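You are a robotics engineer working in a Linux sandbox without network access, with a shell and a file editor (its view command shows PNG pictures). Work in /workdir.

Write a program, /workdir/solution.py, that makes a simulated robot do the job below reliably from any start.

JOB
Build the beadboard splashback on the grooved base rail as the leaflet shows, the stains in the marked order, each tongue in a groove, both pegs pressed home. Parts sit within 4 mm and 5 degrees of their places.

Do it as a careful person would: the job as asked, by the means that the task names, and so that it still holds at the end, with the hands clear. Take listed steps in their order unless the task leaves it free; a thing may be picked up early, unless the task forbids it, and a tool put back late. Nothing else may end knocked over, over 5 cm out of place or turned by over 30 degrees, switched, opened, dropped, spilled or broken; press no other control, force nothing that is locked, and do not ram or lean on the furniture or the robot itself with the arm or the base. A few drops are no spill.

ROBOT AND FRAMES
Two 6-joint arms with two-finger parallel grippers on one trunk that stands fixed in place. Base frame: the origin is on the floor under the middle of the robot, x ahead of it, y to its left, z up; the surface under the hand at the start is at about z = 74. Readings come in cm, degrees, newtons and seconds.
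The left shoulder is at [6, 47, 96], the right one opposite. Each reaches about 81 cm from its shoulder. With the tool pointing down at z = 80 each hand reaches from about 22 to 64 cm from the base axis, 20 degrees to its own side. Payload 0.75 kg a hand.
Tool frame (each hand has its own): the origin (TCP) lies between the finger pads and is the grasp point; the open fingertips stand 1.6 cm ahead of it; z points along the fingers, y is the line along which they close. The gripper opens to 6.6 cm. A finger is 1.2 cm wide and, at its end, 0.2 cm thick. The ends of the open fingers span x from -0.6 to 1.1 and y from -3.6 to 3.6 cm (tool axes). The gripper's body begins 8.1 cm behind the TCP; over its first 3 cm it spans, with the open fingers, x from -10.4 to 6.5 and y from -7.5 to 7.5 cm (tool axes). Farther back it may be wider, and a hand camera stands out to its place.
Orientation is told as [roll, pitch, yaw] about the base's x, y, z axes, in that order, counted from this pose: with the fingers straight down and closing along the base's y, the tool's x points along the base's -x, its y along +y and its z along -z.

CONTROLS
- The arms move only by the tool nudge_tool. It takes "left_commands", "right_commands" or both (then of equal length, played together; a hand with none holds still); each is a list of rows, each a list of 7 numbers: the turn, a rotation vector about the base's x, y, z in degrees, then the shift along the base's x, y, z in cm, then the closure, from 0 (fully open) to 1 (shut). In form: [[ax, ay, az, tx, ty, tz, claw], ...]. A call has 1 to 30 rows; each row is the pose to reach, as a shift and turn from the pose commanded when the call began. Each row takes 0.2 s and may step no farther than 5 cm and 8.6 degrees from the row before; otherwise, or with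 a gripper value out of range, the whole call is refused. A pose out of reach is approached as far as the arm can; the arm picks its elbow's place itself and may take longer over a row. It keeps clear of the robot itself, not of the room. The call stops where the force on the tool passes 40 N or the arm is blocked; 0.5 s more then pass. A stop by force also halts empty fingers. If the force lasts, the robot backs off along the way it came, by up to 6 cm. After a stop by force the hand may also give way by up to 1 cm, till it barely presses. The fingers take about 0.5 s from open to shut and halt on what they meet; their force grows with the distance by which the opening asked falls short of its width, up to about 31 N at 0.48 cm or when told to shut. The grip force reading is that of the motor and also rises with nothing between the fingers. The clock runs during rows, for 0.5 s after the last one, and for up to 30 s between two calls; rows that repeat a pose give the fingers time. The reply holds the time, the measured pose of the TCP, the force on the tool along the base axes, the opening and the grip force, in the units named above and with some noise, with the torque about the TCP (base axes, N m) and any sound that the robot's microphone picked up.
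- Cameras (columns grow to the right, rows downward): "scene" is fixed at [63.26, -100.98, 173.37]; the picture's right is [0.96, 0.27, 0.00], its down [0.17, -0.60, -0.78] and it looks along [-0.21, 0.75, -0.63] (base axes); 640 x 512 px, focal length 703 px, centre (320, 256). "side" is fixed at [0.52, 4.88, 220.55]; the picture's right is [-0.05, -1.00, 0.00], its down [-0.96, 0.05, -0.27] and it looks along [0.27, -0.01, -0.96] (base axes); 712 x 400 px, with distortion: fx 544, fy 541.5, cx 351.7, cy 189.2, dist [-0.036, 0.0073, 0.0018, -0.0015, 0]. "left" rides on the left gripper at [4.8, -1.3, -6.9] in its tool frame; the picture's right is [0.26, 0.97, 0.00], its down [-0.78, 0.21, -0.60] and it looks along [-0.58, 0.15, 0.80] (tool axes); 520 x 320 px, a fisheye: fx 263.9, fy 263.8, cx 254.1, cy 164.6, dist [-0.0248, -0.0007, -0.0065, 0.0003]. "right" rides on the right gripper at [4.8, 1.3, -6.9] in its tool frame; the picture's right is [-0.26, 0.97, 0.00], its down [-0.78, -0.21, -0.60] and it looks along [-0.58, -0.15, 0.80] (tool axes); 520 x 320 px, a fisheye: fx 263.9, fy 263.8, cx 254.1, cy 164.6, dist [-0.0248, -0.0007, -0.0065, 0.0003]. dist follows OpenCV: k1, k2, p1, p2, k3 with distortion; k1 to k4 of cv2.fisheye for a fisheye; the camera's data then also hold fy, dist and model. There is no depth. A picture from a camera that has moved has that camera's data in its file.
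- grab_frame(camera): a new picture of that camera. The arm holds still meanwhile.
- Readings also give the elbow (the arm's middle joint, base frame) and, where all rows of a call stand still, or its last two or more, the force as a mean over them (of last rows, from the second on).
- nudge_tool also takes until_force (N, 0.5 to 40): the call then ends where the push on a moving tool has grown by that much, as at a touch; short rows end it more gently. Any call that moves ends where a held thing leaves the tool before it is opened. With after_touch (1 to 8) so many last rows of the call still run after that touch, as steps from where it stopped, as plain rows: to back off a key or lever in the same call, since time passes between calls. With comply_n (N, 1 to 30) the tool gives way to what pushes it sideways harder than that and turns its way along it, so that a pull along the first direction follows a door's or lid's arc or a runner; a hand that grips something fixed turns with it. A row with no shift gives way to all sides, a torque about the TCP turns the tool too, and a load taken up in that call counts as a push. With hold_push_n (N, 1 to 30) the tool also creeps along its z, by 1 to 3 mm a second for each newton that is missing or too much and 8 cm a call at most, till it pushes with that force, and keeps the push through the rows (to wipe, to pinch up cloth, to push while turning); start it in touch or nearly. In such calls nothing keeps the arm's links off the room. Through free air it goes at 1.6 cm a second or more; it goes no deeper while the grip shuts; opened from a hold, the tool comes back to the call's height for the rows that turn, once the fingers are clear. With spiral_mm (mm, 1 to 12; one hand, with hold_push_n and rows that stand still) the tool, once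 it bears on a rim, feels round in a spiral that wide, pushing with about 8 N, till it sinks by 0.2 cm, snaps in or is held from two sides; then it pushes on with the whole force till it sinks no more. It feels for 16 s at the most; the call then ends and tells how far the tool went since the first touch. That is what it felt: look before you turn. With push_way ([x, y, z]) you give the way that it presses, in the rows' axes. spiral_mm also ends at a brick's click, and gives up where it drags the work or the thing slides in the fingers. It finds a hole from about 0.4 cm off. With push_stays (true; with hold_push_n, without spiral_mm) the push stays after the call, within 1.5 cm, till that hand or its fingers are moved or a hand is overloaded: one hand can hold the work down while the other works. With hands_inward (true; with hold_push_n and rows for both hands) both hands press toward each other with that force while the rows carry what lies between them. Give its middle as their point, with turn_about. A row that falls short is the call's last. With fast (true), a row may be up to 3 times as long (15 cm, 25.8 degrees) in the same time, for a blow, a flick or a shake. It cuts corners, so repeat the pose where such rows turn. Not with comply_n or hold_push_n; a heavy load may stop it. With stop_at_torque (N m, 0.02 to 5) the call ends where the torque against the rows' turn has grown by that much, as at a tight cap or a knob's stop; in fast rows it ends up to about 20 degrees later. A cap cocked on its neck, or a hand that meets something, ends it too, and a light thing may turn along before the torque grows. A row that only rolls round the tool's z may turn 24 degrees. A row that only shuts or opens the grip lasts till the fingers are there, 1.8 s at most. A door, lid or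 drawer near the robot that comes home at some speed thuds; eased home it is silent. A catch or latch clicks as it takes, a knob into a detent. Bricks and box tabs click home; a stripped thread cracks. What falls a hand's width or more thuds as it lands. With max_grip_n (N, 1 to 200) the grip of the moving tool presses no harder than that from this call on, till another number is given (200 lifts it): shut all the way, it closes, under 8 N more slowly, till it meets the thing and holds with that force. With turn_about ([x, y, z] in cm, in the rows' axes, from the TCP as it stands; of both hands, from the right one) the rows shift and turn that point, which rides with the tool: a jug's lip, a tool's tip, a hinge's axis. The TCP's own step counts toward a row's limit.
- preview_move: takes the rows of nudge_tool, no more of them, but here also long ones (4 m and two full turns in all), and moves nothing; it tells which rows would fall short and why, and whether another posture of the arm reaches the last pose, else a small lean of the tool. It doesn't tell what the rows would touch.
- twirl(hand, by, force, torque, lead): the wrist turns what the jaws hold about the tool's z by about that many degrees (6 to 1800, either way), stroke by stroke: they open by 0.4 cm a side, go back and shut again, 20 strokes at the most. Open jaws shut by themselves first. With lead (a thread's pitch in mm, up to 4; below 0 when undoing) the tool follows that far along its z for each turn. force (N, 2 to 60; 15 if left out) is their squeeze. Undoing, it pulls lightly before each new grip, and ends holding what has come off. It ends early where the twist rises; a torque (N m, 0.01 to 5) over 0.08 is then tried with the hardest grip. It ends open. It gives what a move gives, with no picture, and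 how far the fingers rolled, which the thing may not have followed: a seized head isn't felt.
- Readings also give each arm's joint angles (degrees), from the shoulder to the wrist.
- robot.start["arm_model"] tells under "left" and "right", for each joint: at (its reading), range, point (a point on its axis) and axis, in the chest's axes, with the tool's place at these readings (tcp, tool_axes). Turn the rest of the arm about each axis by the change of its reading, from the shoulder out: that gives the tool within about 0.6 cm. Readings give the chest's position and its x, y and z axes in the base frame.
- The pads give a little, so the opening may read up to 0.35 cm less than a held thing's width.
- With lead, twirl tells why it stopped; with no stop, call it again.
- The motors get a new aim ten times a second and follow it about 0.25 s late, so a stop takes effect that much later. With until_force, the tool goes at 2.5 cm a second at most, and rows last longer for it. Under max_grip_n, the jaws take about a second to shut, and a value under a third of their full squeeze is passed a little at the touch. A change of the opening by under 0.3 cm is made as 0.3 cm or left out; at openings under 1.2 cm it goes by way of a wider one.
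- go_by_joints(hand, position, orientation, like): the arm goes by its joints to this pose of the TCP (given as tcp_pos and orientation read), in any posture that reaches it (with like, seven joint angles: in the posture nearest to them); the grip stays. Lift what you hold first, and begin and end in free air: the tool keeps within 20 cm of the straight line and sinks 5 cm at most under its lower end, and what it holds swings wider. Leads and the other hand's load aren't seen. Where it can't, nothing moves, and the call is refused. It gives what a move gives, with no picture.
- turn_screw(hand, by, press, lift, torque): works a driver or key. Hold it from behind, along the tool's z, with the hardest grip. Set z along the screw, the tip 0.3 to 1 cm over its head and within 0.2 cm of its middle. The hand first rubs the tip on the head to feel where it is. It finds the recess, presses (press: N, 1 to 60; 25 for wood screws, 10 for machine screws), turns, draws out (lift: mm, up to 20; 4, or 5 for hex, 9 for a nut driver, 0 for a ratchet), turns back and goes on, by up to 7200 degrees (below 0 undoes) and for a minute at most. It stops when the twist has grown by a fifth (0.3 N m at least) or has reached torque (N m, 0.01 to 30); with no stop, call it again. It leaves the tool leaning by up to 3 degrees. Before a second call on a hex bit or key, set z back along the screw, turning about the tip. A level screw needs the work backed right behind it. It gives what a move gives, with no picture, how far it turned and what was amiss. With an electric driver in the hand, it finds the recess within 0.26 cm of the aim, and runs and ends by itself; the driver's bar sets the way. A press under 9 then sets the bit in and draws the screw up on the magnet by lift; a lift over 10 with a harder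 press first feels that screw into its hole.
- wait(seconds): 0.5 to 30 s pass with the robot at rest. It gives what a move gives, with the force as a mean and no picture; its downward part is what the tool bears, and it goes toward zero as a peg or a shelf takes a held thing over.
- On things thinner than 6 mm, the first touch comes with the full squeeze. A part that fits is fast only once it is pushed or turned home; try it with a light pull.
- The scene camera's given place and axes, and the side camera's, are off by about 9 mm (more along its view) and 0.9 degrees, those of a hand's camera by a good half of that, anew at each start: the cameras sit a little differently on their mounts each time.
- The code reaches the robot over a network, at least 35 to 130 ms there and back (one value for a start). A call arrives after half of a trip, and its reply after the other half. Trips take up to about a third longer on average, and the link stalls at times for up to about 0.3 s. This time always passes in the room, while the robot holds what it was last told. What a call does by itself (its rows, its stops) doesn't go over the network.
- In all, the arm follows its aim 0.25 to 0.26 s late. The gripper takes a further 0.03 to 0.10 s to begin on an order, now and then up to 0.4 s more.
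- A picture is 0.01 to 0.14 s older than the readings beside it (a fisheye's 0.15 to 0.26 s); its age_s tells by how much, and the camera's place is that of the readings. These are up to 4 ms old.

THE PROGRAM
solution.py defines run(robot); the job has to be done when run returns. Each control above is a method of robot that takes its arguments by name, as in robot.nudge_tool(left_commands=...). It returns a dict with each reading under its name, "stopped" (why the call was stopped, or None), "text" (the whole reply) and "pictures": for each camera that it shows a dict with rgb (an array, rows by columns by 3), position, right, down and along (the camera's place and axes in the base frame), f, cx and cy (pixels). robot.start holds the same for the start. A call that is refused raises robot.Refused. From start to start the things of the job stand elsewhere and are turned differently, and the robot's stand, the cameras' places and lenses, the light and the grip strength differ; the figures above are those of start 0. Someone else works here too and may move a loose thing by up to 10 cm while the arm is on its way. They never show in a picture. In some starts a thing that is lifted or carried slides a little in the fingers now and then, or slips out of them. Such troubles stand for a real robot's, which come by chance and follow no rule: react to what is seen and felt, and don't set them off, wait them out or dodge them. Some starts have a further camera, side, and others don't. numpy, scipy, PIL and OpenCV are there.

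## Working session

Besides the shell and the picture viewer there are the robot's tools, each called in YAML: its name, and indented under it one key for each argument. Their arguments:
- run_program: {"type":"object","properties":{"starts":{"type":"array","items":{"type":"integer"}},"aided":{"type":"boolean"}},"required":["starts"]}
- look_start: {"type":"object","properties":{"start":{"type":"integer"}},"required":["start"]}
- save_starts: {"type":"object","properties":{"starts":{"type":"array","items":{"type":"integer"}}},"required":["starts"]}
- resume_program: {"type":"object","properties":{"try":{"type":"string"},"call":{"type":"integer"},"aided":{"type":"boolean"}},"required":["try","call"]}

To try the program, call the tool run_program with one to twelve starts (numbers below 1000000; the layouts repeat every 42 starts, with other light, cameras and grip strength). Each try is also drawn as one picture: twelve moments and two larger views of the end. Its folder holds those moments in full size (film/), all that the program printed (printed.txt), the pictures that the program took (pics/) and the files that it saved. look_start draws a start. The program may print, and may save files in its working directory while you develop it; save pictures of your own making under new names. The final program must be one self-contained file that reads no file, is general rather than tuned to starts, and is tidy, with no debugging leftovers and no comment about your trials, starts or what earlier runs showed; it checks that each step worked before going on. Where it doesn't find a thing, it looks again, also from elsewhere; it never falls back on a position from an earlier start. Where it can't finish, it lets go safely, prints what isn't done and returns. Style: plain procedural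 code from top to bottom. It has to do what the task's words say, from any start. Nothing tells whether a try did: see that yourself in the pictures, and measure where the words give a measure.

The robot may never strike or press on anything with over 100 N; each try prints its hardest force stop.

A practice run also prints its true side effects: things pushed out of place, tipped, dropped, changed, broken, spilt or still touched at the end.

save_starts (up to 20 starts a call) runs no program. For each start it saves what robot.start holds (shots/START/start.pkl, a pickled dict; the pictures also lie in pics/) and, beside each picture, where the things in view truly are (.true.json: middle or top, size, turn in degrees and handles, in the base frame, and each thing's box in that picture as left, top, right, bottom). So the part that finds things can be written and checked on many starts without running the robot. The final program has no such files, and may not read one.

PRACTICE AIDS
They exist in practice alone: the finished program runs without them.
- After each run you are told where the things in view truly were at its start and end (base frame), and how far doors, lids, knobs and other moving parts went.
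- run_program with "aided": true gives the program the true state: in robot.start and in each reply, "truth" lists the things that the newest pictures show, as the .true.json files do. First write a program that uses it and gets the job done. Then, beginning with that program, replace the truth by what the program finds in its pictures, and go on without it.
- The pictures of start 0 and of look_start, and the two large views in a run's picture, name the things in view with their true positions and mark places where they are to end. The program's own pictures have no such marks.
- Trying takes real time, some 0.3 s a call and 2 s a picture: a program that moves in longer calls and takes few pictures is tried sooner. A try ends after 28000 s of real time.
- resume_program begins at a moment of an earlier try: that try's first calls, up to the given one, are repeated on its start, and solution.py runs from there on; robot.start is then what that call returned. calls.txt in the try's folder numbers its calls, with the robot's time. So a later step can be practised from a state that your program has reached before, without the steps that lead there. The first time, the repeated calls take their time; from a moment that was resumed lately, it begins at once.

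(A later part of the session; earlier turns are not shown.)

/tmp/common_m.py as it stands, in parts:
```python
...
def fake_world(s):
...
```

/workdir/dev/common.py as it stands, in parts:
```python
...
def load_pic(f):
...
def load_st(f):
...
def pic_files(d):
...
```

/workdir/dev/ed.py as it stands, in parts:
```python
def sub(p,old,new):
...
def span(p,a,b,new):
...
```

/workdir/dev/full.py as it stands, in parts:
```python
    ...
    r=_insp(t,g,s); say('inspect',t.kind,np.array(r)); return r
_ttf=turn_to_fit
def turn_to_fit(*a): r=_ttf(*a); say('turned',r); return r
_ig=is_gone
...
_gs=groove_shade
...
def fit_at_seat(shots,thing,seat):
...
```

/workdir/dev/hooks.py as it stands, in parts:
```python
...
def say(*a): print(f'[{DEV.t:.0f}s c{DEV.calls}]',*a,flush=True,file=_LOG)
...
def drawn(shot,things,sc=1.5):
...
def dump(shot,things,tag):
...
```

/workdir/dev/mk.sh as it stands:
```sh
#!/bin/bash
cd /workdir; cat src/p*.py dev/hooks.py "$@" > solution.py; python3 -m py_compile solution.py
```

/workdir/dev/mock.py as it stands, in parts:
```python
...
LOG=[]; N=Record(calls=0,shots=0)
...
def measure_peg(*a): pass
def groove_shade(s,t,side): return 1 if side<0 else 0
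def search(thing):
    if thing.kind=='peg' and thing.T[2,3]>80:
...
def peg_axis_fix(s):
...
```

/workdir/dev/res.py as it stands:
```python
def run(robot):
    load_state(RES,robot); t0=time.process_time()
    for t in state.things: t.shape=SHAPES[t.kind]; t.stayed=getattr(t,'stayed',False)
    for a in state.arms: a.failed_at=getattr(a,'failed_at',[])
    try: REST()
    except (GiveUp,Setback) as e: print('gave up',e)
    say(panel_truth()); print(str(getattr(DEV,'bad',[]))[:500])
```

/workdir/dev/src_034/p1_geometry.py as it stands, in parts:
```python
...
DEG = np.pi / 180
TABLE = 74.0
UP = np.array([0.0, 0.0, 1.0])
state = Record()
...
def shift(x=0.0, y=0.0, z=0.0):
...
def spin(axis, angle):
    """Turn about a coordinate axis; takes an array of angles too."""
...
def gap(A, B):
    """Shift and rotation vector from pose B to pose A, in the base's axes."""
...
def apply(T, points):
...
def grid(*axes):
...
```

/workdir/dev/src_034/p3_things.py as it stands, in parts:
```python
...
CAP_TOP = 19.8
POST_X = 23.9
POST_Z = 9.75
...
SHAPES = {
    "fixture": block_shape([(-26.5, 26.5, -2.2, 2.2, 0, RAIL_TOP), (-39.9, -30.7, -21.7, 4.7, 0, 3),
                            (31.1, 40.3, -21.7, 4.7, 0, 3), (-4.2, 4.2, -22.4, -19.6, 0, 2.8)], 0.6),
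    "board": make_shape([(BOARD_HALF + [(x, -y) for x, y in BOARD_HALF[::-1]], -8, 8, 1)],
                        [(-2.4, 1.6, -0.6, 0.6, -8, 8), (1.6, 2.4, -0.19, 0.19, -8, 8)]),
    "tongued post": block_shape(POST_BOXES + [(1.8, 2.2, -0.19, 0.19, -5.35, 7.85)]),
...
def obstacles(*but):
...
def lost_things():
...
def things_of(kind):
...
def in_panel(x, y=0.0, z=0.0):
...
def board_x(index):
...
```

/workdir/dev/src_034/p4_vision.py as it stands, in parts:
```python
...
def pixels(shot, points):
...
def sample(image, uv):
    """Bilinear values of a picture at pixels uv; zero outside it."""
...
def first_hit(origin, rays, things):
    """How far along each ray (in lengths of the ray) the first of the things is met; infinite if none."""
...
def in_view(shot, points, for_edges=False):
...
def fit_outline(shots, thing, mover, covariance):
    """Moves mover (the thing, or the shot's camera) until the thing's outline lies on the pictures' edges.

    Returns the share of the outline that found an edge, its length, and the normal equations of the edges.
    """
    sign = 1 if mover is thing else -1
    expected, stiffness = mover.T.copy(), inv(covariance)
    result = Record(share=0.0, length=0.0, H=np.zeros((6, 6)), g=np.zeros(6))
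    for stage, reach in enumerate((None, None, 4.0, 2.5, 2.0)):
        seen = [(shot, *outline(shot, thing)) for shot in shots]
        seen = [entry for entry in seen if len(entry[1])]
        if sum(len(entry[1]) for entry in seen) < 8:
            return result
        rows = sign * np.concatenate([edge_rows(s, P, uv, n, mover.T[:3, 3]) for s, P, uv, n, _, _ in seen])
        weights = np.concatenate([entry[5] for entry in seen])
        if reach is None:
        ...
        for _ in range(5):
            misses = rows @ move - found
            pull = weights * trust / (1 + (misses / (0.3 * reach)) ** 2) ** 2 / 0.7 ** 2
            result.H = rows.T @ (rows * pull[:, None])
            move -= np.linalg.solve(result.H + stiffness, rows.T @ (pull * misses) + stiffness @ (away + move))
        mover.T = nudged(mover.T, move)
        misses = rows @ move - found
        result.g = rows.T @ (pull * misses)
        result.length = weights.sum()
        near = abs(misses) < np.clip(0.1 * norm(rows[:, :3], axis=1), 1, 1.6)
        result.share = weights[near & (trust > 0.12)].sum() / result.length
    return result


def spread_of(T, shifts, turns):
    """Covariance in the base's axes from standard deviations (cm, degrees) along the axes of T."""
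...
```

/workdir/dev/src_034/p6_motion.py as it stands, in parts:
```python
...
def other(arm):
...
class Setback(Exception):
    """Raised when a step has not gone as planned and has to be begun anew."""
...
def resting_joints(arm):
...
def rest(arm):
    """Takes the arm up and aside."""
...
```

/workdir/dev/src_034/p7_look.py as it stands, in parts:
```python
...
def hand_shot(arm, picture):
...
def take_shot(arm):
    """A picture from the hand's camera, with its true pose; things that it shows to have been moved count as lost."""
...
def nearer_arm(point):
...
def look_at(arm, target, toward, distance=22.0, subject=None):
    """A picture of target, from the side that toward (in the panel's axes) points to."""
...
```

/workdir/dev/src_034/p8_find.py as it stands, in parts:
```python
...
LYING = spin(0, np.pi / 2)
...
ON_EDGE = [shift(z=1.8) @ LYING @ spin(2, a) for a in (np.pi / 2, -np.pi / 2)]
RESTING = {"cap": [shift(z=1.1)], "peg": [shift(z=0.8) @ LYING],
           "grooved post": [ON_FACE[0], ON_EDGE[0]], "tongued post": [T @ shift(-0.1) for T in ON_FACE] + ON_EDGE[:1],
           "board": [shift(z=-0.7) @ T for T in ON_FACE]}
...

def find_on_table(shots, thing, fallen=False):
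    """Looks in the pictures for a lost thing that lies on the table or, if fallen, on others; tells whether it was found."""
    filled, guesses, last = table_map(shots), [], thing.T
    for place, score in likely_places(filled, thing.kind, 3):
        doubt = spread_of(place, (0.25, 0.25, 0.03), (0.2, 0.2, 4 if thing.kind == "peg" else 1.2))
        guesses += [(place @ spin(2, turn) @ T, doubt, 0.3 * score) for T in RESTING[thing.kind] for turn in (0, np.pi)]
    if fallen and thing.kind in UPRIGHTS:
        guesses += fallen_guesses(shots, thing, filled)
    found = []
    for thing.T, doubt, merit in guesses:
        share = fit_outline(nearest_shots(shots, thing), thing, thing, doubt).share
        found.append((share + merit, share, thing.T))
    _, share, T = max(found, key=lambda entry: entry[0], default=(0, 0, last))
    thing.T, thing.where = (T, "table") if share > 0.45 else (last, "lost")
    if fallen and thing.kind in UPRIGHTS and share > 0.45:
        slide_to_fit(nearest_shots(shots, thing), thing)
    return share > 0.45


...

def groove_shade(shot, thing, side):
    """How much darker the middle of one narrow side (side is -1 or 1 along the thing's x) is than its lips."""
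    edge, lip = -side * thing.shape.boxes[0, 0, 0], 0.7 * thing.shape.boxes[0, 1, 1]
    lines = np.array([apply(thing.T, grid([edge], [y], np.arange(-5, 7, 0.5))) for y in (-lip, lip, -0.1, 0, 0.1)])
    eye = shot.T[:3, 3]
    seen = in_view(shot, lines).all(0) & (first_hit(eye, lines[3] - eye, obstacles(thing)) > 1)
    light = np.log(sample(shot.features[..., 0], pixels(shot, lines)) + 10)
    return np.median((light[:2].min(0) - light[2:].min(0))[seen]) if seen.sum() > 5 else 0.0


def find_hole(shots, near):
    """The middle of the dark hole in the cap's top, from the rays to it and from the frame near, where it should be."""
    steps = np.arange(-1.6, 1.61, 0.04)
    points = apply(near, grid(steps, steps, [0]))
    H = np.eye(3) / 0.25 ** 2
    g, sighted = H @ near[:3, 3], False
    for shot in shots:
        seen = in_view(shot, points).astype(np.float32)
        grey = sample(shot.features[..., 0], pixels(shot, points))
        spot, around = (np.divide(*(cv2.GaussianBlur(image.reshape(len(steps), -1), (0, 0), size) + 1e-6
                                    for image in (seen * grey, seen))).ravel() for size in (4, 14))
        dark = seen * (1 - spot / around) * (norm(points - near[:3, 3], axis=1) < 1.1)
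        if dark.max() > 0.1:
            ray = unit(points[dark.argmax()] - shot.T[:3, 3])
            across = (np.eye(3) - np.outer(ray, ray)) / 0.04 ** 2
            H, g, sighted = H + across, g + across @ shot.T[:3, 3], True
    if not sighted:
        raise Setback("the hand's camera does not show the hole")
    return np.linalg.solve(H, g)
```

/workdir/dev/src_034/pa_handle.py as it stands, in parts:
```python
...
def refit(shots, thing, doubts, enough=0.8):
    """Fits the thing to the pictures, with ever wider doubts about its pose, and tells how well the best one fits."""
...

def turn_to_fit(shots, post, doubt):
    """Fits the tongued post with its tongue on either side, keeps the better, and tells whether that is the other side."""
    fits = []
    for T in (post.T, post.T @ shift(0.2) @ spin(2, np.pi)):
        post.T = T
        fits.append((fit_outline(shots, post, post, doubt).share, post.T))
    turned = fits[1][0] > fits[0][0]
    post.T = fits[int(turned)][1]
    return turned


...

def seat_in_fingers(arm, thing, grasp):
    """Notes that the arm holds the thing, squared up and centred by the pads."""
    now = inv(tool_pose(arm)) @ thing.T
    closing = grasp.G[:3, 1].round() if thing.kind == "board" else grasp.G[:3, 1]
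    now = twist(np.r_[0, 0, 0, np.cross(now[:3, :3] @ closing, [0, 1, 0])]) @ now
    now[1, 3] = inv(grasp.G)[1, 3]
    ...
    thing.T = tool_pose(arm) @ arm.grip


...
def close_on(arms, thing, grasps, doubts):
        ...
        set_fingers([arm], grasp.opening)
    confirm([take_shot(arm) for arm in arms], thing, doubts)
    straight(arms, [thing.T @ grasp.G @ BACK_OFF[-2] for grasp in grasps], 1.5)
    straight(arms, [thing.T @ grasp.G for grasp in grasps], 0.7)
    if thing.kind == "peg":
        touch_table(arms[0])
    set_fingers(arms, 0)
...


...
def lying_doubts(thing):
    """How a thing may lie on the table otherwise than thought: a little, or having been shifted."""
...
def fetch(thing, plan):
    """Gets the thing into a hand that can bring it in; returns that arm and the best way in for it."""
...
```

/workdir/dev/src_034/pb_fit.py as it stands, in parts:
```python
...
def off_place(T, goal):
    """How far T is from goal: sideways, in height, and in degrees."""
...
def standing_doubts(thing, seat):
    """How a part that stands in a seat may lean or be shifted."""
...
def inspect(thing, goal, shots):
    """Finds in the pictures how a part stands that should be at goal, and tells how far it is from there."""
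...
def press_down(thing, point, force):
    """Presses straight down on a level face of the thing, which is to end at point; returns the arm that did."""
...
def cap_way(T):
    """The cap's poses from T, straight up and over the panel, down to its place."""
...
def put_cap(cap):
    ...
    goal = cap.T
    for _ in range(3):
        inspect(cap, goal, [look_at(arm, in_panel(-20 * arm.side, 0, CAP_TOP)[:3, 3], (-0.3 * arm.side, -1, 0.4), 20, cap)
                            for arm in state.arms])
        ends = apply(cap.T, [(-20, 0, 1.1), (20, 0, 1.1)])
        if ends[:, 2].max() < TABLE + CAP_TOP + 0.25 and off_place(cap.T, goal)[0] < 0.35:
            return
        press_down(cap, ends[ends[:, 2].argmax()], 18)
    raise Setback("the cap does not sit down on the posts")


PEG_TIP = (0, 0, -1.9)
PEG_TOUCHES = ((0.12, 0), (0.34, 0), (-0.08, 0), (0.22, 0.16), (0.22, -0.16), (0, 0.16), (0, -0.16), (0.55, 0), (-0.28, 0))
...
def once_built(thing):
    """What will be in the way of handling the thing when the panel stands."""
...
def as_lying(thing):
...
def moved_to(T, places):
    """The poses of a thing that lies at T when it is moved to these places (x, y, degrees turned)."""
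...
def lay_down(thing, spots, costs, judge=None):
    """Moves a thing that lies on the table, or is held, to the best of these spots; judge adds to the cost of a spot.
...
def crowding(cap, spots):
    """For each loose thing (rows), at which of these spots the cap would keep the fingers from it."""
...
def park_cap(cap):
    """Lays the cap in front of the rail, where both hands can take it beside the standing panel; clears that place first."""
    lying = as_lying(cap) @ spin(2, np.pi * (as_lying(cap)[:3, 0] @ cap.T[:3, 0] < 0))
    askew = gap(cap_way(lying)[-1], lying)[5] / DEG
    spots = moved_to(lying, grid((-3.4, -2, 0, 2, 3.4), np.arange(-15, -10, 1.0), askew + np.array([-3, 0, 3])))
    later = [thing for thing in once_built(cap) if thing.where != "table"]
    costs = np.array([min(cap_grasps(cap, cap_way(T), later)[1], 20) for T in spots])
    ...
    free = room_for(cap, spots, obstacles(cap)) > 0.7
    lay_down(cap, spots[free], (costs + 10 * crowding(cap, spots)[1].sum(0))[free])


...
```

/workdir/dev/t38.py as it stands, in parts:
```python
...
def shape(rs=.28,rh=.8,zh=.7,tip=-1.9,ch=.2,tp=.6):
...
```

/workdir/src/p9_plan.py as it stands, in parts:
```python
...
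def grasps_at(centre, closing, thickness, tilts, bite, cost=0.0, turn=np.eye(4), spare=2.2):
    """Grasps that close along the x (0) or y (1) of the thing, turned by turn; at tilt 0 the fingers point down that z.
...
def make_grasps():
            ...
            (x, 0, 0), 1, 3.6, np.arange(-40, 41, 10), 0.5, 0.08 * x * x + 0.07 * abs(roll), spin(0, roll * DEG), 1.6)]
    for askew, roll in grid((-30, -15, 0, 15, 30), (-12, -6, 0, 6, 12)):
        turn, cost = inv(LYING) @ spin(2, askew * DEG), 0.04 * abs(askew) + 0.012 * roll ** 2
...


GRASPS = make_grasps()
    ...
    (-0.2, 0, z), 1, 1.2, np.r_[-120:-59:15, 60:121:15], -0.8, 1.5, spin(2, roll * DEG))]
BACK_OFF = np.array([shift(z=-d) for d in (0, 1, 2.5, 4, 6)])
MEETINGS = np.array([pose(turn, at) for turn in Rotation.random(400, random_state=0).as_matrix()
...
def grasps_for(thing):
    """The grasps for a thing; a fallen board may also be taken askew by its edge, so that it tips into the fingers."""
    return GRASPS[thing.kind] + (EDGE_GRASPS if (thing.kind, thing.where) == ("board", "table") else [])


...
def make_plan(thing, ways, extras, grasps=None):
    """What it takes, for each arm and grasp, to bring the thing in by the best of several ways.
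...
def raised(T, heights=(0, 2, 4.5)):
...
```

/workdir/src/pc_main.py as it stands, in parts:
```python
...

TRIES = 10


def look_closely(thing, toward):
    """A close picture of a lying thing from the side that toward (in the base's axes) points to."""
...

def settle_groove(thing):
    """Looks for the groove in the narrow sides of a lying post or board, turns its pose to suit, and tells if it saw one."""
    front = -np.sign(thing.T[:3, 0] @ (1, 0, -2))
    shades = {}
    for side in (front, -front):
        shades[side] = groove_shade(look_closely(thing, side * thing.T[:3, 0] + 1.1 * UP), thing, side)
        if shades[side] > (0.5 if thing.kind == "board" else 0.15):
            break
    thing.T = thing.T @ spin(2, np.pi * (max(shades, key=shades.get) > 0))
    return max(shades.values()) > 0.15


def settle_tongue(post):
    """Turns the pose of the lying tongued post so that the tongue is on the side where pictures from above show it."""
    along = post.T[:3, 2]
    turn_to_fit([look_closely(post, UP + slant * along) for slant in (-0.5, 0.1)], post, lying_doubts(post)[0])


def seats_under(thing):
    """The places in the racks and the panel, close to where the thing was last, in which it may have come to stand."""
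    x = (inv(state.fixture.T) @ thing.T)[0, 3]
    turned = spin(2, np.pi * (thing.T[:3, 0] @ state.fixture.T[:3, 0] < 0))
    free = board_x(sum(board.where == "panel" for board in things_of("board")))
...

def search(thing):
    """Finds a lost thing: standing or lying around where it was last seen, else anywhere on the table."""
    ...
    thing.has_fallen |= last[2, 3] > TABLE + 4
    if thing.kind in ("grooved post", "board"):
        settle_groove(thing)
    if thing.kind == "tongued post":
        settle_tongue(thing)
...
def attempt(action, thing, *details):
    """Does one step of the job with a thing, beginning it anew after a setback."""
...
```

```bash
cd /workdir && rm -rf dev/src_035 && cp -r src dev/src_035 && cat > /tmp/e1.py <<'EOF'
exec(open('/workdir/dev/ed.py').read())
sub('src/p4_vision.py','''    Returns the share of the outline that found an edge, its length, and the normal equations of the edges.
''','''    Returns the share of the outline that found an edge, how clear an outline it is, its length, and the normal equations.
''')
sub('src/p4_vision.py','Record(share=0.0, length=0.0,','Record(share=0.0, clearness=0.0, length=0.0,')
sub('src/p4_vision.py','''        result.length = weights.sum()
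''','''        result.length = weights.sum()
        result.clearness = weights @ likeness[:, len(offsets) // 2] / result.length
''')
span('src/pa_handle.py','def turn_to_fit','def seat_in_fingers','''def fit_tongue(shots, post, doubt, bias=0.0):
    """Fits the tongued post with its tongue on either side and keeps the better, with a bias for the present side.

    Returns by how much the present side fits better than the other.
    """
    fits = []
    for T in (post.T, post.T @ shift(0.2) @ spin(2, np.pi)):
        post.T = T
        fit = fit_outline(shots, post, post, doubt)
        fits.append((fit.share + fit.clearness, post.T))
    lead = fits[0][0] - fits[1][0]
    post.T = fits[int(lead < -bias)][1]
    return lead


def confirm(shots, thing, doubts):
    """Fits the thing to the pictures once more; it is a setback if it has left its place on the table."""
    if thing.where != "lost" and refit(shots, thing, doubts) < 0.55 and thing.where == "table" and not thing.stayed:
        thing.where = "lost"
    if thing.where == "lost":
        raise Setback(f"the {thing.kind} is no longer where it was")


''')
sub('src/pa_handle.py','''    confirm([take_shot(arm) for arm in arms], thing, doubts)
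''','''    confirm([take_shot(arm) for arm in arms], thing, doubts)
    if lost_things() and thing.where != "hand":
        raise Setback("a thing on the table has been moved")
''')
span('src/pc_main.py','def settle_tongue','def seats_under','''def settle_tongue(post):
    """Turns the pose of the lying tongued post so that the tongue is on the side where pictures from above show it."""
    across, along, shots = post.T[:3, 0], post.T[:3, 2], []
    for slants in ((-0.5 * along, 0.1 * along), (0.45 * across, -0.45 * across)):
        shots += [look_closely(post, UP + slant) for slant in slants]
        if abs(fit_tongue(shots, post, lying_doubts(post)[0])) > 0.15:
            return


''')
sub('dev/full.py','''_ttf=turn_to_fit
def turn_to_fit(*a): r=_ttf(*a); say('turned',r); return r''','''_ttf=fit_tongue
def fit_tongue(*a): r=_ttf(*a); say('tongue lead',f'{r:.2f}'); return r''')
EOF
python3 /tmp/e1.py; grep -n "turn_to_fit" src/*.py dev/hooks.py dev/mock*.py
cat > dev/tong3.py <<'EOF'
exec(open('/workdir/dev/common.py').read())
import re,os
data=pickle.load(open('/tmp/tong.pkl','rb')); R=[]
for name,st,shots,turned in data:
    vars(state).update(vars(pickle.loads(st)))
    post=things_of('tongued post')[0]; post.shape=SHAPES['tongued post']
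    for s in shots: refit([s],post,lying_doubts(post))
    l=fit_tongue(shots,post,lying_doubts(post)[0]); R.append((round(-l if turned else l,2),name))
print(sorted(R)[:8],np.percentile([r[0] for r in R],[25,50,75]))
R=[]
for d in sorted(glob.glob('/workdir/runs/03*_start*')):
    if not os.path.exists(d+'/log.txt'): continue
    txt=open(d+'/log.txt').read()
    m=re.search(r' c(\d+)\] inspect tongued post[^\n]*\n[^\n]*saved (s\d+)',txt)
    if not m: continue
    name=os.path.basename(d)
    load_st(f'{d}/{m.group(2)}.pkl'); p=pic_files(name); k=max(k for k in p if k<=int(m.group(1)))
    arm=state.arms['right' in os.path.basename(p[k])]
    shot=hand_shot(arm,load_pic(p[k])); post=things_of('tongued post')[0]; goal=post.T
    fit_at_seat([shot],post,goal)
    l=fit_tongue([shot],post,standing_doubts(post,goal)[0]); R.append((round(l,2),name[:3]+name[9:]))
    if name=='035_start236' or name=='035_start240': post.T=goal; cv2.imwrite(f'/workdir/v/t{name[-3:]}.png',drawn(shot,[post]))
print(sorted(R))
EOF
python3 dev/tong3.py
```

```text
[(np.float64(0.05), '026_start5'), (np.float64(0.08), '035_start236'), (np.float64(0.24), '031_start144'), (np.float64(0.24), '031_start152'), (np.float64(0.25), '028_start109'), (np.float64(0.26), '023_start48'), (np.float64(0.27), '028_start88'), (np.float64(0.28), '025_start44')] [0.32 0.35 0.39]
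[(np.float64(-0.41), '035236'), (np.float64(-0.28), '034180'), (np.float64(-0.26), '03024'), (np.float64(-0.25), '034152'), (np.float64(-0.12), '03017'), (np.float64(-0.12), '034153'), (np.float64(-0.11), '035223'), (np.float64(-0.09), '03313'), (np.float64(-0.04), '034181'), (np.float64(-0.03), '03010'), (np.float64(-0.03), '031153'), (np.float64(-0.03), '034197'), (np.float64(-0.03), '035235'), (np.float64(-0.02), '031156'), (np.float64(-0.02), '035206'), (np.float64(-0.01), '0302'), (np.float64(-0.01), '0330'), (np.float64(-0.01), '034141'), (np.float64(-0.01), '034179'), (np.float64(-0.01), '034191'), (np.float64(-0.01), '035205'), (np.float64(-0.01), '035208'), (np.float64(-0.01), '035218'), (np.float64(0.0), '031144'), (np.float64(-0.0), '031157'), (np.float64(0.0), '03335'), (np.float64(-0.0), '034189'), (np.float64(0.0), '035210'), (np.float64(0.0), '035240'), (np.float64(0.01), '031160'), (np.float64(0.01), '034145'), (np.float64(0.01), '034184'), (np.float64(0.01), '035201'), (np.float64(0.01), '035207'), (np.float64(0.02), '0305'), (np.float64(0.02), '031154'), (np.float64(0.03), '0300'), (np.float64(0.03), '0308'), (np.float64(0.03), '035203'), (np.float64(0.04), '03033'), (np.float64(0.04), '031145'), (np.float64(0.04), '031148'), (np.float64(0.05), '031140')]
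```

```bash
cd /workdir && python3 -c "
import cv2,numpy as np
cv2.imwrite('v/m.png',np.hstack([cv2.imread('v/t236.png'),cv2.imread('v/t240.png')]))"
```

```text
(no output)
```

View /workdir/v/m.png

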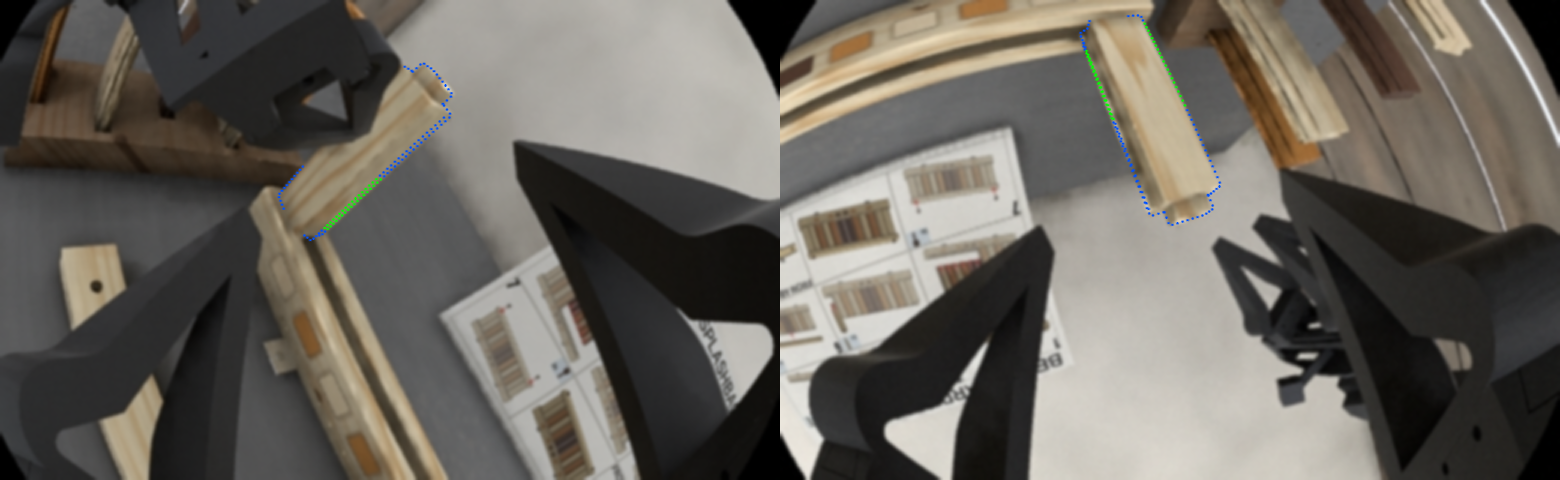

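```bash
cd /workdir && cat > /tmp/e2.py <<'EOF'
exec(open('/workdir/dev/ed.py').read())
span('src/pa_handle.py','def fit_tongue','def confirm','''def fit_tongue(shots, post, doubt):
    """Fits the tongued post with its tongue on either side, keeps the better, and tells by how much that is better."""
    scores, poses = [], []
    for post.T in (post.T, post.T @ shift(0.2) @ spin(2, np.pi)):
        fit = fit_outline(shots, post, post, doubt)
        scores.append(fit.share + fit.clearness)
        poses.append(post.T)
    post.T = poses[np.argmax(scores)]
    return np.ptp(scores)


''')
sub('src/pc_main.py','if abs(fit_tongue(shots, post, lying_doubts(post)[0])) > 0.15:','if fit_tongue(shots, post, lying_doubts(post)[0]) > 0.15:')
# groove
span('src/p8_find.py','def groove_shade','def find_hole','''def groove_shade(shot, thing):
    """How much darker the middle of the side that should hold the thing's groove is than its lips."""
    low, high = thing.shape.boxes[0]
    if thing.kind == "cap":
        lines = [grid(np.arange(-8, 8, 0.5), [y], [low[2]]) for y in (-1.3, 1.3, -0.3, 0, 0.3)]
    else:
        lines = [grid([low[0]], [y], np.arange(-5, 7, 0.5)) for y in (0.7 * low[1], 0.7 * high[1], -0.1, 0, 0.1)]
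    lines, eye = apply(thing.T, np.array(lines)), shot.T[:3, 3]
    seen = in_view(shot, lines).all(0) & (first_hit(eye, lines[3] - eye, obstacles(thing)) > 1)
    light = np.log(sample(shot.features[..., 0], pixels(shot, lines)) + 10)
    return np.median((light[:2].min(0) - light[2:].min(0))[seen]) if seen.sum() > 5 else 0.0


''')
span('src/pc_main.py','def settle_groove','def settle_tongue','''def settle_groove(thing):
    """Looks for the groove of a lying post, board or cap, turns its pose to suit, and tells whether it saw one."""
    inward = 2 if thing.kind == "cap" else 0
    half_turn = spin(2 - inward, np.pi)
    if thing.T[:3, inward] @ (1, 0, -2) < 0:
        thing.T = thing.T @ half_turn
    first = groove_shade(look_closely(thing, 1.1 * UP - thing.T[:3, inward]), thing)
    if first > (0.5 if thing.kind == "board" else GROOVE_SHADE):
        return True
    thing.T = thing.T @ half_turn
    underneath = thing.T[2, inward] > 0.8
    second = GROOVE_SHADE if underneath else groove_shade(look_closely(thing, 1.1 * UP - thing.T[:3, inward]), thing)
    if first > second:
        thing.T = thing.T @ half_turn
    return max(first, second) > GROOVE_SHADE


''')
sub('src/pc_main.py','TRIES = 10\n','TRIES = 10\nGROOVE_SHADE = 0.15\n')
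sub('src/pc_main.py','''    if thing.kind in ("grooved post", "board"):
        settle_groove(thing)
''','''    if thing.kind == "cap":
        ends = apply(thing.T, [(-24, 0, 0), (24, 0, 0)])
        find_ends(shots + [look_at(nearer_arm(end), end, (0, -0.3, 1), 26, thing) for end in ends], thing)
    if thing.kind in ("grooved post", "board", "cap"):
        settle_groove(thing)
''')
sub('src/p8_find.py','def find_on_table(','''def find_ends(shots, cap):
    """Slides the cap along its length to where its ends lie best on the pictures' edges."""
    before, along, fits = cap.T, cap.T[:3, 0], []
    for slide in np.arange(-6, 6.1, 0.75):
        cap.T = before @ shift(slide)
        fit = fit_outline(shots, cap, cap, spread_of(cap.T, (0.4, 0.1, 0.1), (0.5, 0.2, 0.2)))
        fits.append((along @ fit.H[:3, :3] @ along, cap.T))
    cap.T = max(fits, key=lambda entry: entry[0])[1]


def find_on_table(''')
sub('src/p8_find.py','RESTING = {"cap": [shift(z=1.1)],','RESTING = {"cap": [shift(z=1.1), shift(z=1.8) @ spin(0, np.pi / 2)],')
sub('dev/full.py','''def groove_shade(s,t,side):
    r=_gs(s,t,side); say('groove',side,r,dump(s,[t],'groove')); return r''','''def groove_shade(s,t):
    r=_gs(s,t); say('groove',r,dump(s,[t],'groove')); return r''')
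EOF
python3 /tmp/e2.py; grep -n "def apply" -A6 src/p1_geometry.py; cat dev/hooks.py | head -80; cat dev/mockall.sh; sed -n 1,200p dev/mock.py
```

```text
66:def apply(T, points):
67-    return np.asarray(points, float) @ np.swapaxes(T[..., :3, :3], -1, -2) + (
68-        T[:3, 3] if T.ndim == 2 else T[..., None, :3, 3])
69-
70-
71-def unit(v):
72-    return v / (norm(v, axis=-1, keepdims=True) + 1e-12)
# ---- development hooks
import pickle as _pk, os as _os
np.set_printoptions(precision=2,suppress=True,linewidth=220)
D6=np.r_[1,1,1,1/DEG,1/DEG,1/DEG]
DEV=Record(n=0,t=0,truth={},calls=0,fits=[],quiet=False)
def P6(T,ref): return untwist(inv(ref)@T)*D6
_LOG=open('log.txt','w')
def say(*a): print(f'[{DEV.t:.0f}s c{DEV.calls}]',*a,flush=True,file=_LOG)
class Spy:
    def __init__(s,r): s.r=r; s.start=r.start; s.Refused=r.Refused; s.note(r.start)
    def note(s,r):
        DEV.t=r.get('t',DEV.t); DEV.last=r
        if 'truth' in r: DEV.tr=r['truth']
    def __getattr__(s,k):
        f=getattr(s.r,k)
        def g(*a,**kw):
            DEV.calls+=1; r=f(*a,**kw); s.note(r)
            if r.get('stopped'): say('STOP',r['stopped'][:75],[np.round(r[h+'_joint angles']).tolist() for h in('left','right') if h in r['stopped']])
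            if any(w in r['text'] for w in('short','reach','itself','clear')): say('TEXT',[l for l in r['text'].split('\n') if ' ' in l.split(':')[0] and not l.startswith(('left_','right_','chest'))])
            if 'sound' in r: say('SOUND',r['sound'])
            return r
        return g
def truth_pose(x):
    n=x['name']; a=x['yaw']*DEG; c=x['centre']
    if 'board' in n: return 'board',shift(*c)@spin(2,a)
    if 'post' in n: return n,shift(*c)@spin(2,a)@spin(0,np.pi/2)@shift(-.2*(n[0]=='t'))
    if 'cap' in n: return 'cap',shift(*c)@spin(2,a)
    if 'peg' in n: return 'peg',shift(*c)@spin(2,a)@spin(0,np.pi/2)
    return None,None
def drawn(shot,things,sc=1.5):
    im=np.clip(shot.rgb[...,::-1],0,255).astype(np.uint8)
    im[shot.for_edges==0,0]=np.minimum(im[shot.for_edges==0,0].astype(int)+35,255)
    im=cv2.resize(im,None,fx=sc,fy=sc,interpolation=cv2.INTER_CUBIC)
    for t in things:
        P,uv,n,plain,w=outline(shot,t)
        for u,s in zip(uv,plain): cv2.circle(im,tuple(int(x) for x in ((u+.5)*sc-.5)*16),10,(0,0,255) if t.kind=='fixture' else (0,255,0) if s else (255,80,0),-1,cv2.LINE_AA,4)
    return im
def dump(shot,things,tag):
    DEV.n+=1; im=drawn(shot,things); cv2.putText(im,f'{DEV.n} {tag}',(5,18),0,.55,(0,255,255),1,cv2.LINE_AA); cv2.imwrite(f'f{DEV.n:03d}.jpg',im,[1,88]); return DEV.n
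_fit=fit_outline
def fit_outline(shots,thing,mover,cov):
    T0=mover.T.copy(); r=_fit(shots,thing,mover,cov)
    if mover is thing and thing.kind!='fixture' and not DEV.quiet:
        ns=[dump(s,[state.fixture,thing],f'{thing.kind} {r.share:.2f}') for s in shots]
        say('fit',thing.kind,thing.where,ns,f'{r.share:.2f} L{r.length:.0f}',P6(thing.T,T0))
    return r
def truth_near(thing):
    DEV.tr=[]; state.robot.grab_frame(camera='scene')
    c=[x for x in DEV.tr if thing.kind.split()[-1] in x['name']]
    if not c: return None
    x=min(c,key=lambda x:norm(x['centre']-thing.T[:3,3])); return apply(inv(state.fixture.T),x['centre']),x['yaw'],x['tilt']
def save_state(name):
    r=state.robot; state.robot=None; _pk.dump((state,DEV.calls),open(name+'.pkl','wb')); state.robot=r; say('saved',name)
def load_state(path,robot):
    s,n=_pk.load(open(path,'rb')); vars(state).update(vars(s)); state.robot=Spy(robot); DEV.calls=n
def begin_aided(robot):
    state.robot=Spy(robot); st=robot.start
    state.arms=[make_arm(st,h) for h in('left','right')]
    for a in state.arms: begin_calibration(a,st['pictures'][a.name])
    s=int(_os.getcwd().split('start')[-1].split('_')[0])%42
    import json; tr=json.load(open(f'/workdir/shots/{s}/pics/000_side.true.json'))['things']
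    b=np.array([x['centre'] for x in tr if 'board' in x['name']]); dx=round(b[:,0].min()-29.8); dy=round(b[:,1].max()-35.5)
    state.things=[]; state.fixture=add_thing('fixture',shift(49.5+dx,-1+dy,74)@spin(2,-np.pi/2),'fixed')
    for x in tr:
        k,T=truth_pose(x)
        if k: add_thing(k,T,'rack' if k=='board' else 'table').stain=x['name'].split()[0]
def report(arm,tag,ref):
    say(tag,'thing',P6(arm.held.T,ref) if arm.held else P6(tool_pose(arm),ref),'err',gap(tool_pose(arm),aimed_pose(arm))*D6,'F',arm.wrench[:3],'w',arm.width)
ORDER='bare honey bare honey walnut walnut honey bare honey bare'.split()
def pick_board(i):
    c=[b for b in state.things if b.kind=='board' and b.where=='rack' and b.stain==ORDER[i]]
    return min(c,key=lambda b:(np.sign(apply(inv(state.fixture.T),b.T[:3,3])[0])*(1 if i<5 else -1),b.T[0,3]))
def panel_truth():
    DEV.tr=[]; state.robot.grab_frame(camera='scene'); o=[]
    for x in DEV.tr:
        p=apply(inv(state.fixture.T),x['centre'])
        if abs(p[1])<2.5 and abs(p[0])<28: o.append((round(p[0],1),round(p[1],1),round(p[2],1),x['name'][:2],x['yaw'],x['tilt']))
    return ' '.join(f'{n}({a},{b},{c}|{y:.0f},{t})' for a,b,c,n,y,t in sorted(o))
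export OMP_NUM_THREADS=1 OPENBLAS_NUM_THREADS=1
cd /workdir; echo "$@" | tr ' ' '\n' | xargs -P2 -n1 python3 dev/mock.py 2>&1
exec(open('/workdir/dev/common.py').read())
import os
LOG=[]; N=Record(calls=0,shots=0)
def send(arms,paths,touching=False):
    N.calls+=1
    for a,p in zip(arms,paths):
        if not np.isfinite(p).all(): raise Setback('a pose is out of reach')
        assert len(p)<=30
        a.joints=a.aim=p[-1]
        a.width=a.opening if a.opening>0 else (a.want if a.want else 0)
        if a.opening>0: a.want=None
    for a in state.arms:
        if a.held: a.held.T=tool_pose(a)@a.grip
    return {'stopped':None}
_close=close_on
def close_on(arms,thing,grasps,d):
    global set_fingers
    sf=set_fingers
    def f(ar,o):
        for a,g in zip(arms,grasps): a.want=g.thickness-.1
        sf(ar,o)
    set_fingers=f
    try: _close(arms,thing,grasps,d)
    finally: set_fingers=sf
    LOG.append(''.join(a.name[0] for a in arms))
def take_shot(arm): N.shots+=1; return Record(joints=arm.joints)
def refit(*a,**k): return 1
def fit_at_seat(*a): return 1
def find_hole(s,n): return n[:3,3]
def measure_peg(*a): pass
def groove_shade(s,t,side): return 1 if side<0 else 0
def search(thing):
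    if thing.kind=='peg' and thing.T[2,3]>80:
        T=thing.T; w=N.way; d=unit(w[1,:3,3]-w[2,:3,3]); n=T[:3,1]*np.sign(T[:3,1]@d); c=T[:3,3]+1.4*n
        if n@d<.9: c=T[:3,3]-2.4*T[:3,0]+2*n
        thing.T=shift(c[0],c[1],74.8)@spin(2,np.random.uniform(0,6.28))@LYING; LOG.append(f'sw{apply(inv(state.fixture.T),c)[:2].round()}')
    thing.where='table'
_ho=hold_over
def hold_over(arm,way): N.way=way; _ho(arm,way)
def take_stock(): return 'bare honey bare honey walnut walnut honey bare honey bare'.split()
_rec=recover
def recover(afresh): LOG.append('!'+str(LAST[0])[:45]+'!'); _rec(afresh)
LAST=[None]
def wrap(name):
    f=globals()[name]
    def g(*a,**k):
        LOG.append({'stand_post':'|P','set_board':'|','put_cap':'|C','set_peg':'|G','park_cap':'parkC','park_peg':'parkG','park_post':'parkP','sweep_peg':'SW','rack_again':'RA'}[name])
        try: return f(*a,**k)
        except Setback as e:
            LAST[0]=e
            if os.environ.get('TB'): import traceback; traceback.print_exc(); sys.exit()
            raise
    globals()[name]=g
for n in('stand_post','set_board','put_cap','set_peg','park_cap','park_post','park_peg','sweep_peg','rack_again'): wrap(n)
_li=lower_in
def lower_in(arm,way,*a):
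    if arm.held.kind=='board' and not a:
        g=((inv(state.fixture.T)@way[0])[0,3]-board_x(sum(b.where=='panel' for b in things_of('board'))))
        if g>2: LOG.append(f'g{g:.0f}')
    _li(arm,way,*a)
class R: Refused=KeyError
def peg_axis_fix(s):
    rs=np.random.default_rng(s+int(os.environ.get('SEED',0)))
    for p in things_of('peg'): p.T=shift(*p.T[:3,3])@spin(2,rs.uniform(0,6.28))@LYING
    l=[x for x in truth_of(s) if x['name']=='leaflet']
    for c in('scene','left','right'):
        l+=[x for x in json.load(open(f'/workdir/shots/{s}/pics/000_{c}.true.json'))['things'] if x['name']=='leaflet']
    if l: add_thing('leaflet',shift(*l[0]['centre'][:2],74)@spin(2,l[0]['yaw']*DEG)@shift(y=-9.65)@spin(0,-30*DEG),'fixed')
def all_truth(s):
    out=[]
    for c in('side','scene','left','right'):
        for x in json.load(open(f'/workdir/shots/{s}/pics/000_{c}.true.json'))['things']:
            if not any(y['centre']==x['centre'] for y in out): out.append(x)
    return out
truth_of=all_truth
if __name__=='__main__':
  for s in map(int,sys.argv[1:]):
    d=fake_world(s); peg_axis_fix(s); state.robot=R; LOG.clear(); N.calls=N.shots=0; t0=time.time()
    for a in state.arms: a.want=None
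    steps=list(range(15))
    try: build(steps); r='OK'
    except (GiveUp,Setback) as e: r=f'FAIL {steps[:1]} {e}'
    except Exception as e: import traceback; r='CRASH '+traceback.format_exc()[-300:]
    print(s,d,r,' '.join(LOG).replace(' |','|').replace('| ','|')[:330],N.calls,N.shots,f'{time.time()-t0:.0f}s',__import__('resource').getrusage(0).ru_maxrss//1024,flush=True)
```

```bash
cd /workdir && for d in runs/0[23]*_start*; do [ -f $d/log.txt ] && n=$(grep -c "inspect cap" $d/log.txt) && [ "$n" -gt 1 ] && echo $d $(grep "inspect cap" $d/log.txt | sed 's/.*inspect cap//' | head -6); done; grep -h "inspect cap" runs/03[145]*_start*/log.txt | grep -v 208 | sed 's/.*inspect cap//' | tr -d '[]' | awk '{printf "%s/%s/%s ", $1,$2,$3}'; echo; for d in runs/03[145]*_start*; do sed -n '/> put_cap/,/> set_peg/p' $d/log.txt | grep -c "follow False" | tr '\n' ' '; done
```

```text
runs/035_start208 [0.87 1.04 2.54] [0.61 0.8 0.72] [0.1 0.61 4.42] [0.12 0.62 4.5 ] [0.13 0.63 4.62] [0.1 0.63 4.41]
0.1/0.07/2.27 0.11/0.06/4.35 0.11/0.06/4.25 0.09/0.05/3.81 0.1/0.01/1.67 0.09/0.04/2.36 0.09/0.08/4.17 0.16/0.07/1.89 0.1/0.08/4.03 0.1/0.01/2.52 0.1/0.05/3.88 0.13/0.05/3.88 0.12/0.04/3.55 0.1/0.09/3.98 0.12/0.05/2.12 0.1/0.06/4.41 0.09/0.09/4.07 0.08/0.06/3.76 0.09/0.03/2.12 0.09/0.01/2.16 0.09/0.02/2.17 0.09/0.07/4.08 0.09/0.08/4.23 0.87/1.04/2.54 0.61/0.8/0.72 0.1/0.61/4.42 0.12/0.62/4.5 0.13/0.63/4.62 0.1/0.63/4.41 0.12/0.61/4.38 0.11/0.59/4.28 0.1/0.6/4.16 0.15/0.59/4.36 0.15/0.56/4.08 0.33/0.62/4.67 0.46/0.63/4.79 0.46/0.62/4.7 0.12/0.54/2.52 0.19/0.57/3.72 0.2/0.55/3.91 0.4/0.61/4.37 0.42/0.62/4.55 0.45/0.63/4.62 0.13/0.62/4.22 0.17/0.57/4.21 0.17/0.55/4.18 0.51/0.62/4.01 0.43/0.61/4.31 0.44/0.6/4.26 0.07/-0./1.88 0.09/0.02/2.28 0.08/0.03/2. 0.11/0.07/4.22 0.14/0.07/4.2 0.15/0.09/4.26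 
4 0 0 0 0 0 0 0 1 0 0 0 0 0 0 0 0 0 0 0 0 0 0 0 0 0 0 0 0 45 0 0 0 0 1 1 
```

```bash
cd /workdir && cat > /tmp/e3.py <<'EOF'
exec(open('/workdir/dev/ed.py').read())
span('src/pb_fit.py','''    for _ in range(3):
        inspect(cap, goal''','''    raise Setback("the cap does not sit''','''    for _ in range(3):
        shots = [look_at(arm, in_panel(-20 * arm.side, 0, CAP_TOP)[:3, 3], (-0.3 * arm.side, -1, 0.4), 20, cap) for arm in state.arms]
        inspect(cap, goal, shots)
        find_ends(shots, cap)
        if off_place(cap.T, goal)[0] > 0.38:
            break
        ends = apply(cap.T, [(-20, 0, 1.1), (20, 0, 1.1)])
        if ends[:, 2].max() < TABLE + CAP_TOP + 0.25:
            return
        press_down(cap, ends[ends[:, 2].argmax()], 18)
''')
span('src/pb_fit.py','''    lying = as_lying(cap) @''','''    later = [thing for thing in once_built(cap)''','''    lying = in_panel(0) @ RESTING["cap"][0]
    turns = 180 * (cap.T[:3, 0] @ lying[:3, 0] < 0) + np.array([-3, 0, 3])
    spots = moved_to(lying, grid((-3.4, -2, 0, 2, 3.4), np.arange(-15, -10, 1.0), turns))
''')
sub('src/pb_fit.py','''    lay_down(cap, spots[free], (costs + 10 * crowding(cap, spots)[1].sum(0))[free])
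''','''    spots, costs = spots[free], (costs + 10 * crowding(cap, spots)[1].sum(0))[free]
    if len(spots) and (cap.where == "hand" or cap.T[2, 2] < 0.8):
        best = np.argsort(costs)[:6]
        fetch(cap, make_plan(cap, [raised(T) for T in spots[best]], costs[best] - costs.min()))
    lay_down(cap, spots, costs)
''')
sub('src/pb_fit.py','''    """Lays the cap in front of the rail, where both hands can take it beside the standing panel; clears that place first."""''',
'''    """Lays the cap in front of the rail, where both hands can take it beside the standing panel.

    That place is cleared first. A cap that lies on its back or side is turned over from hand to hand.
    """''')
sub('src/p9_plan.py','''    for askew, roll in grid((-30''','''    for x, quarters in grid((-4, 0, 4), (1, 2, 3)):
        grasps["cap"] += grasps_at((x, 0, 0), 1, 2.2 if quarters % 2 else 3.6, np.arange(-40, 41, 20), 0.5, 0.08 * x * x,
                                   spin(0, quarters * np.pi / 2), 1.6)
    for askew, roll in grid((-30''')
sub('dev/mock.py','def groove_shade(s,t,side): return 1 if side<0 else 0','def groove_shade(s,t): return 1\ndef find_ends(*a): pass')
EOF
python3 /tmp/e3.py
cat > dev/cap1.py <<'EOF'
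exec(open('/workdir/dev/common.py').read())
import re,os
R=[]
for d in sorted(glob.glob('/workdir/runs/03[145]*_start*')):
    txt=open(d+'/log.txt').read(); name=os.path.basename(d)
    ms=list(re.finditer(r' c(\d+)\] inspect cap',txt))
    for m in ms[:4]:
        ss=re.findall(r'saved (s\d+)',txt[:m.start()])[-1]
        load_st(f'{d}/{ss}.pkl'); p=pic_files(name); ks=sorted(k for k in p if k<=int(m.group(1)))[-2:]
        cap=things_of('cap')[0]; goal=cap.T=cap_way(cap.T)[-1]; cap.where='panel'
        for a in state.arms: a.joints=resting_joints(a); a.width=6.6
        shots=[hand_shot(state.arms['right' in os.path.basename(p[k])],load_pic(p[k])) for k in ks]
        fit_at_seat(shots,cap,goal); a=apply(inv(state.fixture.T),cap.T[:3,3])-(0,0,18.7)
        t0=time.time(); find_ends(shots,cap); b=apply(inv(state.fixture.T),cap.T[:3,3])-(0,0,18.7)
        print(name,a,b,f'{apply(cap.T, [(-20, 0, 1.1), (20, 0, 1.1)])[:,2].max()-TABLE-CAP_TOP:.2f} {time.time()-t0:.1f}s')
EOF
python3 dev/cap1.py
```

```text
031_start140 [-0.06  0.08  0.06] [-0.06  0.13  0.05] 0.05 1.6s
031_start144 [-0.07  0.09  0.06] [-0.07  0.12  0.05] 0.06 1.5s
031_start148 [-0.07  0.09  0.06] [-0.07  0.11  0.06] 0.06 1.7s
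031_start153 [-0.04  0.08  0.05] [-0.04  0.11  0.04] 0.07 1.2s
031_start154 [-0.08  0.06  0.01] [-0.08  0.14 -0.02] -0.02 1.3s
031_start156 [0.01 0.09 0.04] [0.   0.19 0.01] 0.01 1.6s
031_start157 [-0.04  0.08  0.08] [-0.03  0.08  0.08] 0.11 1.4s
031_start160 [-0.14  0.08  0.07] [-0.14  0.17  0.05] 0.06 1.3s
034_start141 [0.04 0.09 0.07] [0.04 0.11 0.07] 0.09 1.6s
034_start145 [-0.02  0.1   0.01] [-0.02  0.18 -0.01] -0.01 1.5s
034_start152 [-0.06  0.08  0.05] [-0.05  0.1   0.04] 0.06 1.4s
034_start153 [-0.11  0.08  0.05] [-0.11  0.1   0.05] 0.05 1.3s
034_start179 [-0.09  0.08  0.04] [-0.09  0.09  0.03] 0.06 1.3s
034_start180 [-0.06  0.08  0.1 ] [-0.06  0.1   0.09] 0.15 1.4s
034_start181 [-0.09  0.08  0.05] [-0.09  0.18  0.03] 0.04 1.1s
034_start184 [-0.02  0.1   0.06] [-0.02  0.12  0.05] 0.06 1.3s
034_start189 [-0.02  0.09  0.09] [-0.02  0.1   0.08] 0.11 0.9s
034_start191 [-0.02  0.08  0.06] [-0.02  0.09  0.05] 0.08 1.2s
034_start197 [-0.03  0.08  0.03] [-0.03  0.18  0.01] 0.02 1.6s
035_start201 [-0.04  0.08  0.01] [-0.05  0.17 -0.01] -0.01 1.5s
035_start203 [-0.03  0.08  0.02] [-0.03  0.17 -0.  ] -0.00 1.4s
035_start205 [-0.04  0.09  0.07] [-0.04  0.1   0.07] 0.10 1.2s
035_start206 [0.03 0.09 0.08] [0.03 0.09 0.08] 0.12 1.5s
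035_start208 [-0.87  0.06  1.05] [-0.87  0.06  1.04] 1.05 1.5s
035_start208 [-0.6   0.    0.78] [-0.6  -0.    0.78] 0.79 1.5s
035_start208 [0.04 0.09 0.62] [3.79 0.11 0.53] 1.01 1.2s
035_start208 [0.08 0.09 0.64] [3.82 0.1  0.55] 0.99 1.7s
035_start210 [-0.02  0.07  0.  ] [-0.02  0.17 -0.02] -0.01 1.2s
035_start218 [-0.06  0.07  0.02] [-0.05  0.12  0.02] 0.03 1.1s
035_start223 [-0.04  0.07  0.03] [-0.03  0.17  0.02] 0.01 1.2s
035_start235 [-0.06  0.09  0.07] [-0.06  0.1   0.07] 0.08 1.3s
035_start236 [-0.1   0.09  0.07] [-0.1   0.11  0.07] 0.07 1.1s
035_start240 [-0.12  0.09  0.09] [-0.12  0.12  0.08] 0.09 1.3s
```

```bash
cd /workdir && cat > dev/cap2.py <<'EOF'
exec(open('/workdir/dev/mock.py').read().split("if __name__")[0])
for s,roll,x,y,yaw,z in ((0,180,-2.8,-10.2,0,1.1),(13,90,2,-9,8,1.8),(26,-90,-3,-16,-5,1.8),(30,180,0,-4.6,0,1.1),(5,180,0,7,0,1.1)):
    d=fake_world(s); peg_axis_fix(s); state.robot=R; LOG.clear(); N.calls=N.shots=0; t0=time.time()
    for a in state.arms: a.want=None
    for i,b in enumerate(things_of('board')): b.T=in_panel(board_x(i),0,10.6); b.where='panel'
    for k,sd in (('tongued post',-1),('grooved post',1)): p=things_of(k)[0]; p.T=in_panel(sd*POST_X,0,POST_Z); p.where='panel'
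    for p,sd in zip(things_of('peg'),(-1,1)): p.T=in_panel(14*sd,-22,.8)@LYING
    cap=things_of('cap')[0]; cap.T=in_panel(x,y,z)@spin(2,yaw*DEG)@spin(0,roll*DEG)
    try: attempt(put_cap,cap); r='OK'
    except (GiveUp,Setback) as e: r=f'FAIL {e}'
    print(s,d,r,' '.join(LOG)[:330],N.calls,N.shots,f'{time.time()-t0:.0f}s',flush=True)
EOF
OMP_NUM_THREADS=1 timeout 560 python3 dev/cap2.py
```

```text
0 (0, 0) OK |C parkC l r lr 49 12 286s
13 (5, 5) OK |C parkC l r lr 48 12 236s
```

```bash
cd /workdir && cat > /tmp/e4.py <<'EOF'
exec(open('/workdir/dev/ed.py').read())
sub('src/p9_plan.py','''    for x, quarters in grid((-4, 0, 4), (1, 2, 3)):
        grasps["cap"] += grasps_at((x, 0, 0), 1, 2.2 if quarters % 2 else 3.6, np.arange(-40, 41, 20), 0.5, 0.08 * x * x,
                                   spin(0, quarters * np.pi / 2), 1.6)
''','')
sub('src/p9_plan.py','''BACK_OFF = np.array''','''CAP_TURNING_GRASPS = [grasp for x, quarters in grid((-3, 0, 3), range(4)) for grasp in grasps_at(
    (x, 0, 0), 1, 2.2 if quarters % 2 else 3.6, np.arange(-40, 41, 20), 0.5, 0.08 * x * x, spin(0, quarters * np.pi / 2), 1.6)]
BACK_OFF = np.array''')
sub('src/p9_plan.py','''    return GRASPS[thing.kind] + (''','''    if thing.kind == "cap" and thing.T[2, 2] < 0.8:
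        return CAP_TURNING_GRASPS
    return GRASPS[thing.kind] + (''')
sub('src/p8_find.py','''        fits.append((along @ fit.H[:3, :3] @ along, cap.T))
    cap.T = max(fits, key=lambda entry: entry[0])[1]
''','''        fits.append((along @ fit.H[:3, :3] @ along, gap(cap.T, before)[:3] @ along))
    cap.T = before @ shift(max(fits)[1])
''')
EOF
python3 /tmp/e4.py; OMP_NUM_THREADS=1 timeout 560 python3 dev/cap2.py
```

```text
0 (0, 0) OK |C parkC l r lr 51 12 34s
13 (5, 5) OK |C parkC l r lr 47 12 27s
26 (0, 10) OK |C parkC l r lr 47 12 30s
30 (5, -5) OK |C parkC r l lr 59 12 31s
5 (5, 5) FAIL the cap lies where no hand can take it |C parkC !the cap lies where no hand can take it! |C parkC !the cap lies where no hand can take it! |C parkC !the cap lies where no hand can take it! |C parkC !the cap lies where no hand can take it! |C parkC !the cap lies where no hand can take it! |C parkC !the cap lies where no hand can take it! |C parkC !the cap lies where n 2 0 191s
```

```bash
cd /workdir && sed -n '510,517p' runs/035_start208/calls.txt; python3 - <<'EOF'
exec(open('/workdir/dev/common.py').read())
s,sh,i=pickle.load(open('/workdir/runs/035_start208/search109.pkl','rb'))
pickle.dump((s,514),open('/workdir/runs/035_start208/r514.pkl','wb')); print(s.things[i].kind,s.things[i].where)
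EOF
cat > dev/x.py <<'EOF'
RES='/workdir/runs/035_start208/r514.pkl'
def REST():
    attempt(put_cap,things_of('cap')[0])
    for peg in things_of('peg'): attempt(set_peg,peg)
    for a in state.arms: rest(a)
EOF
dev/mk.sh dev/full.py dev/res.py dev/x.py
```

```text
510 1364.4 s grab_frame
511 1370.0 s nudge_tool
512 1370.4 s grab_frame
513 1375.3 s nudge_tool
514 1375.7 s grab_frame
515 1382.7 s nudge_tool
516 1386.6 s nudge_tool
517 1388.0 s nudge_tool
cap lost
```

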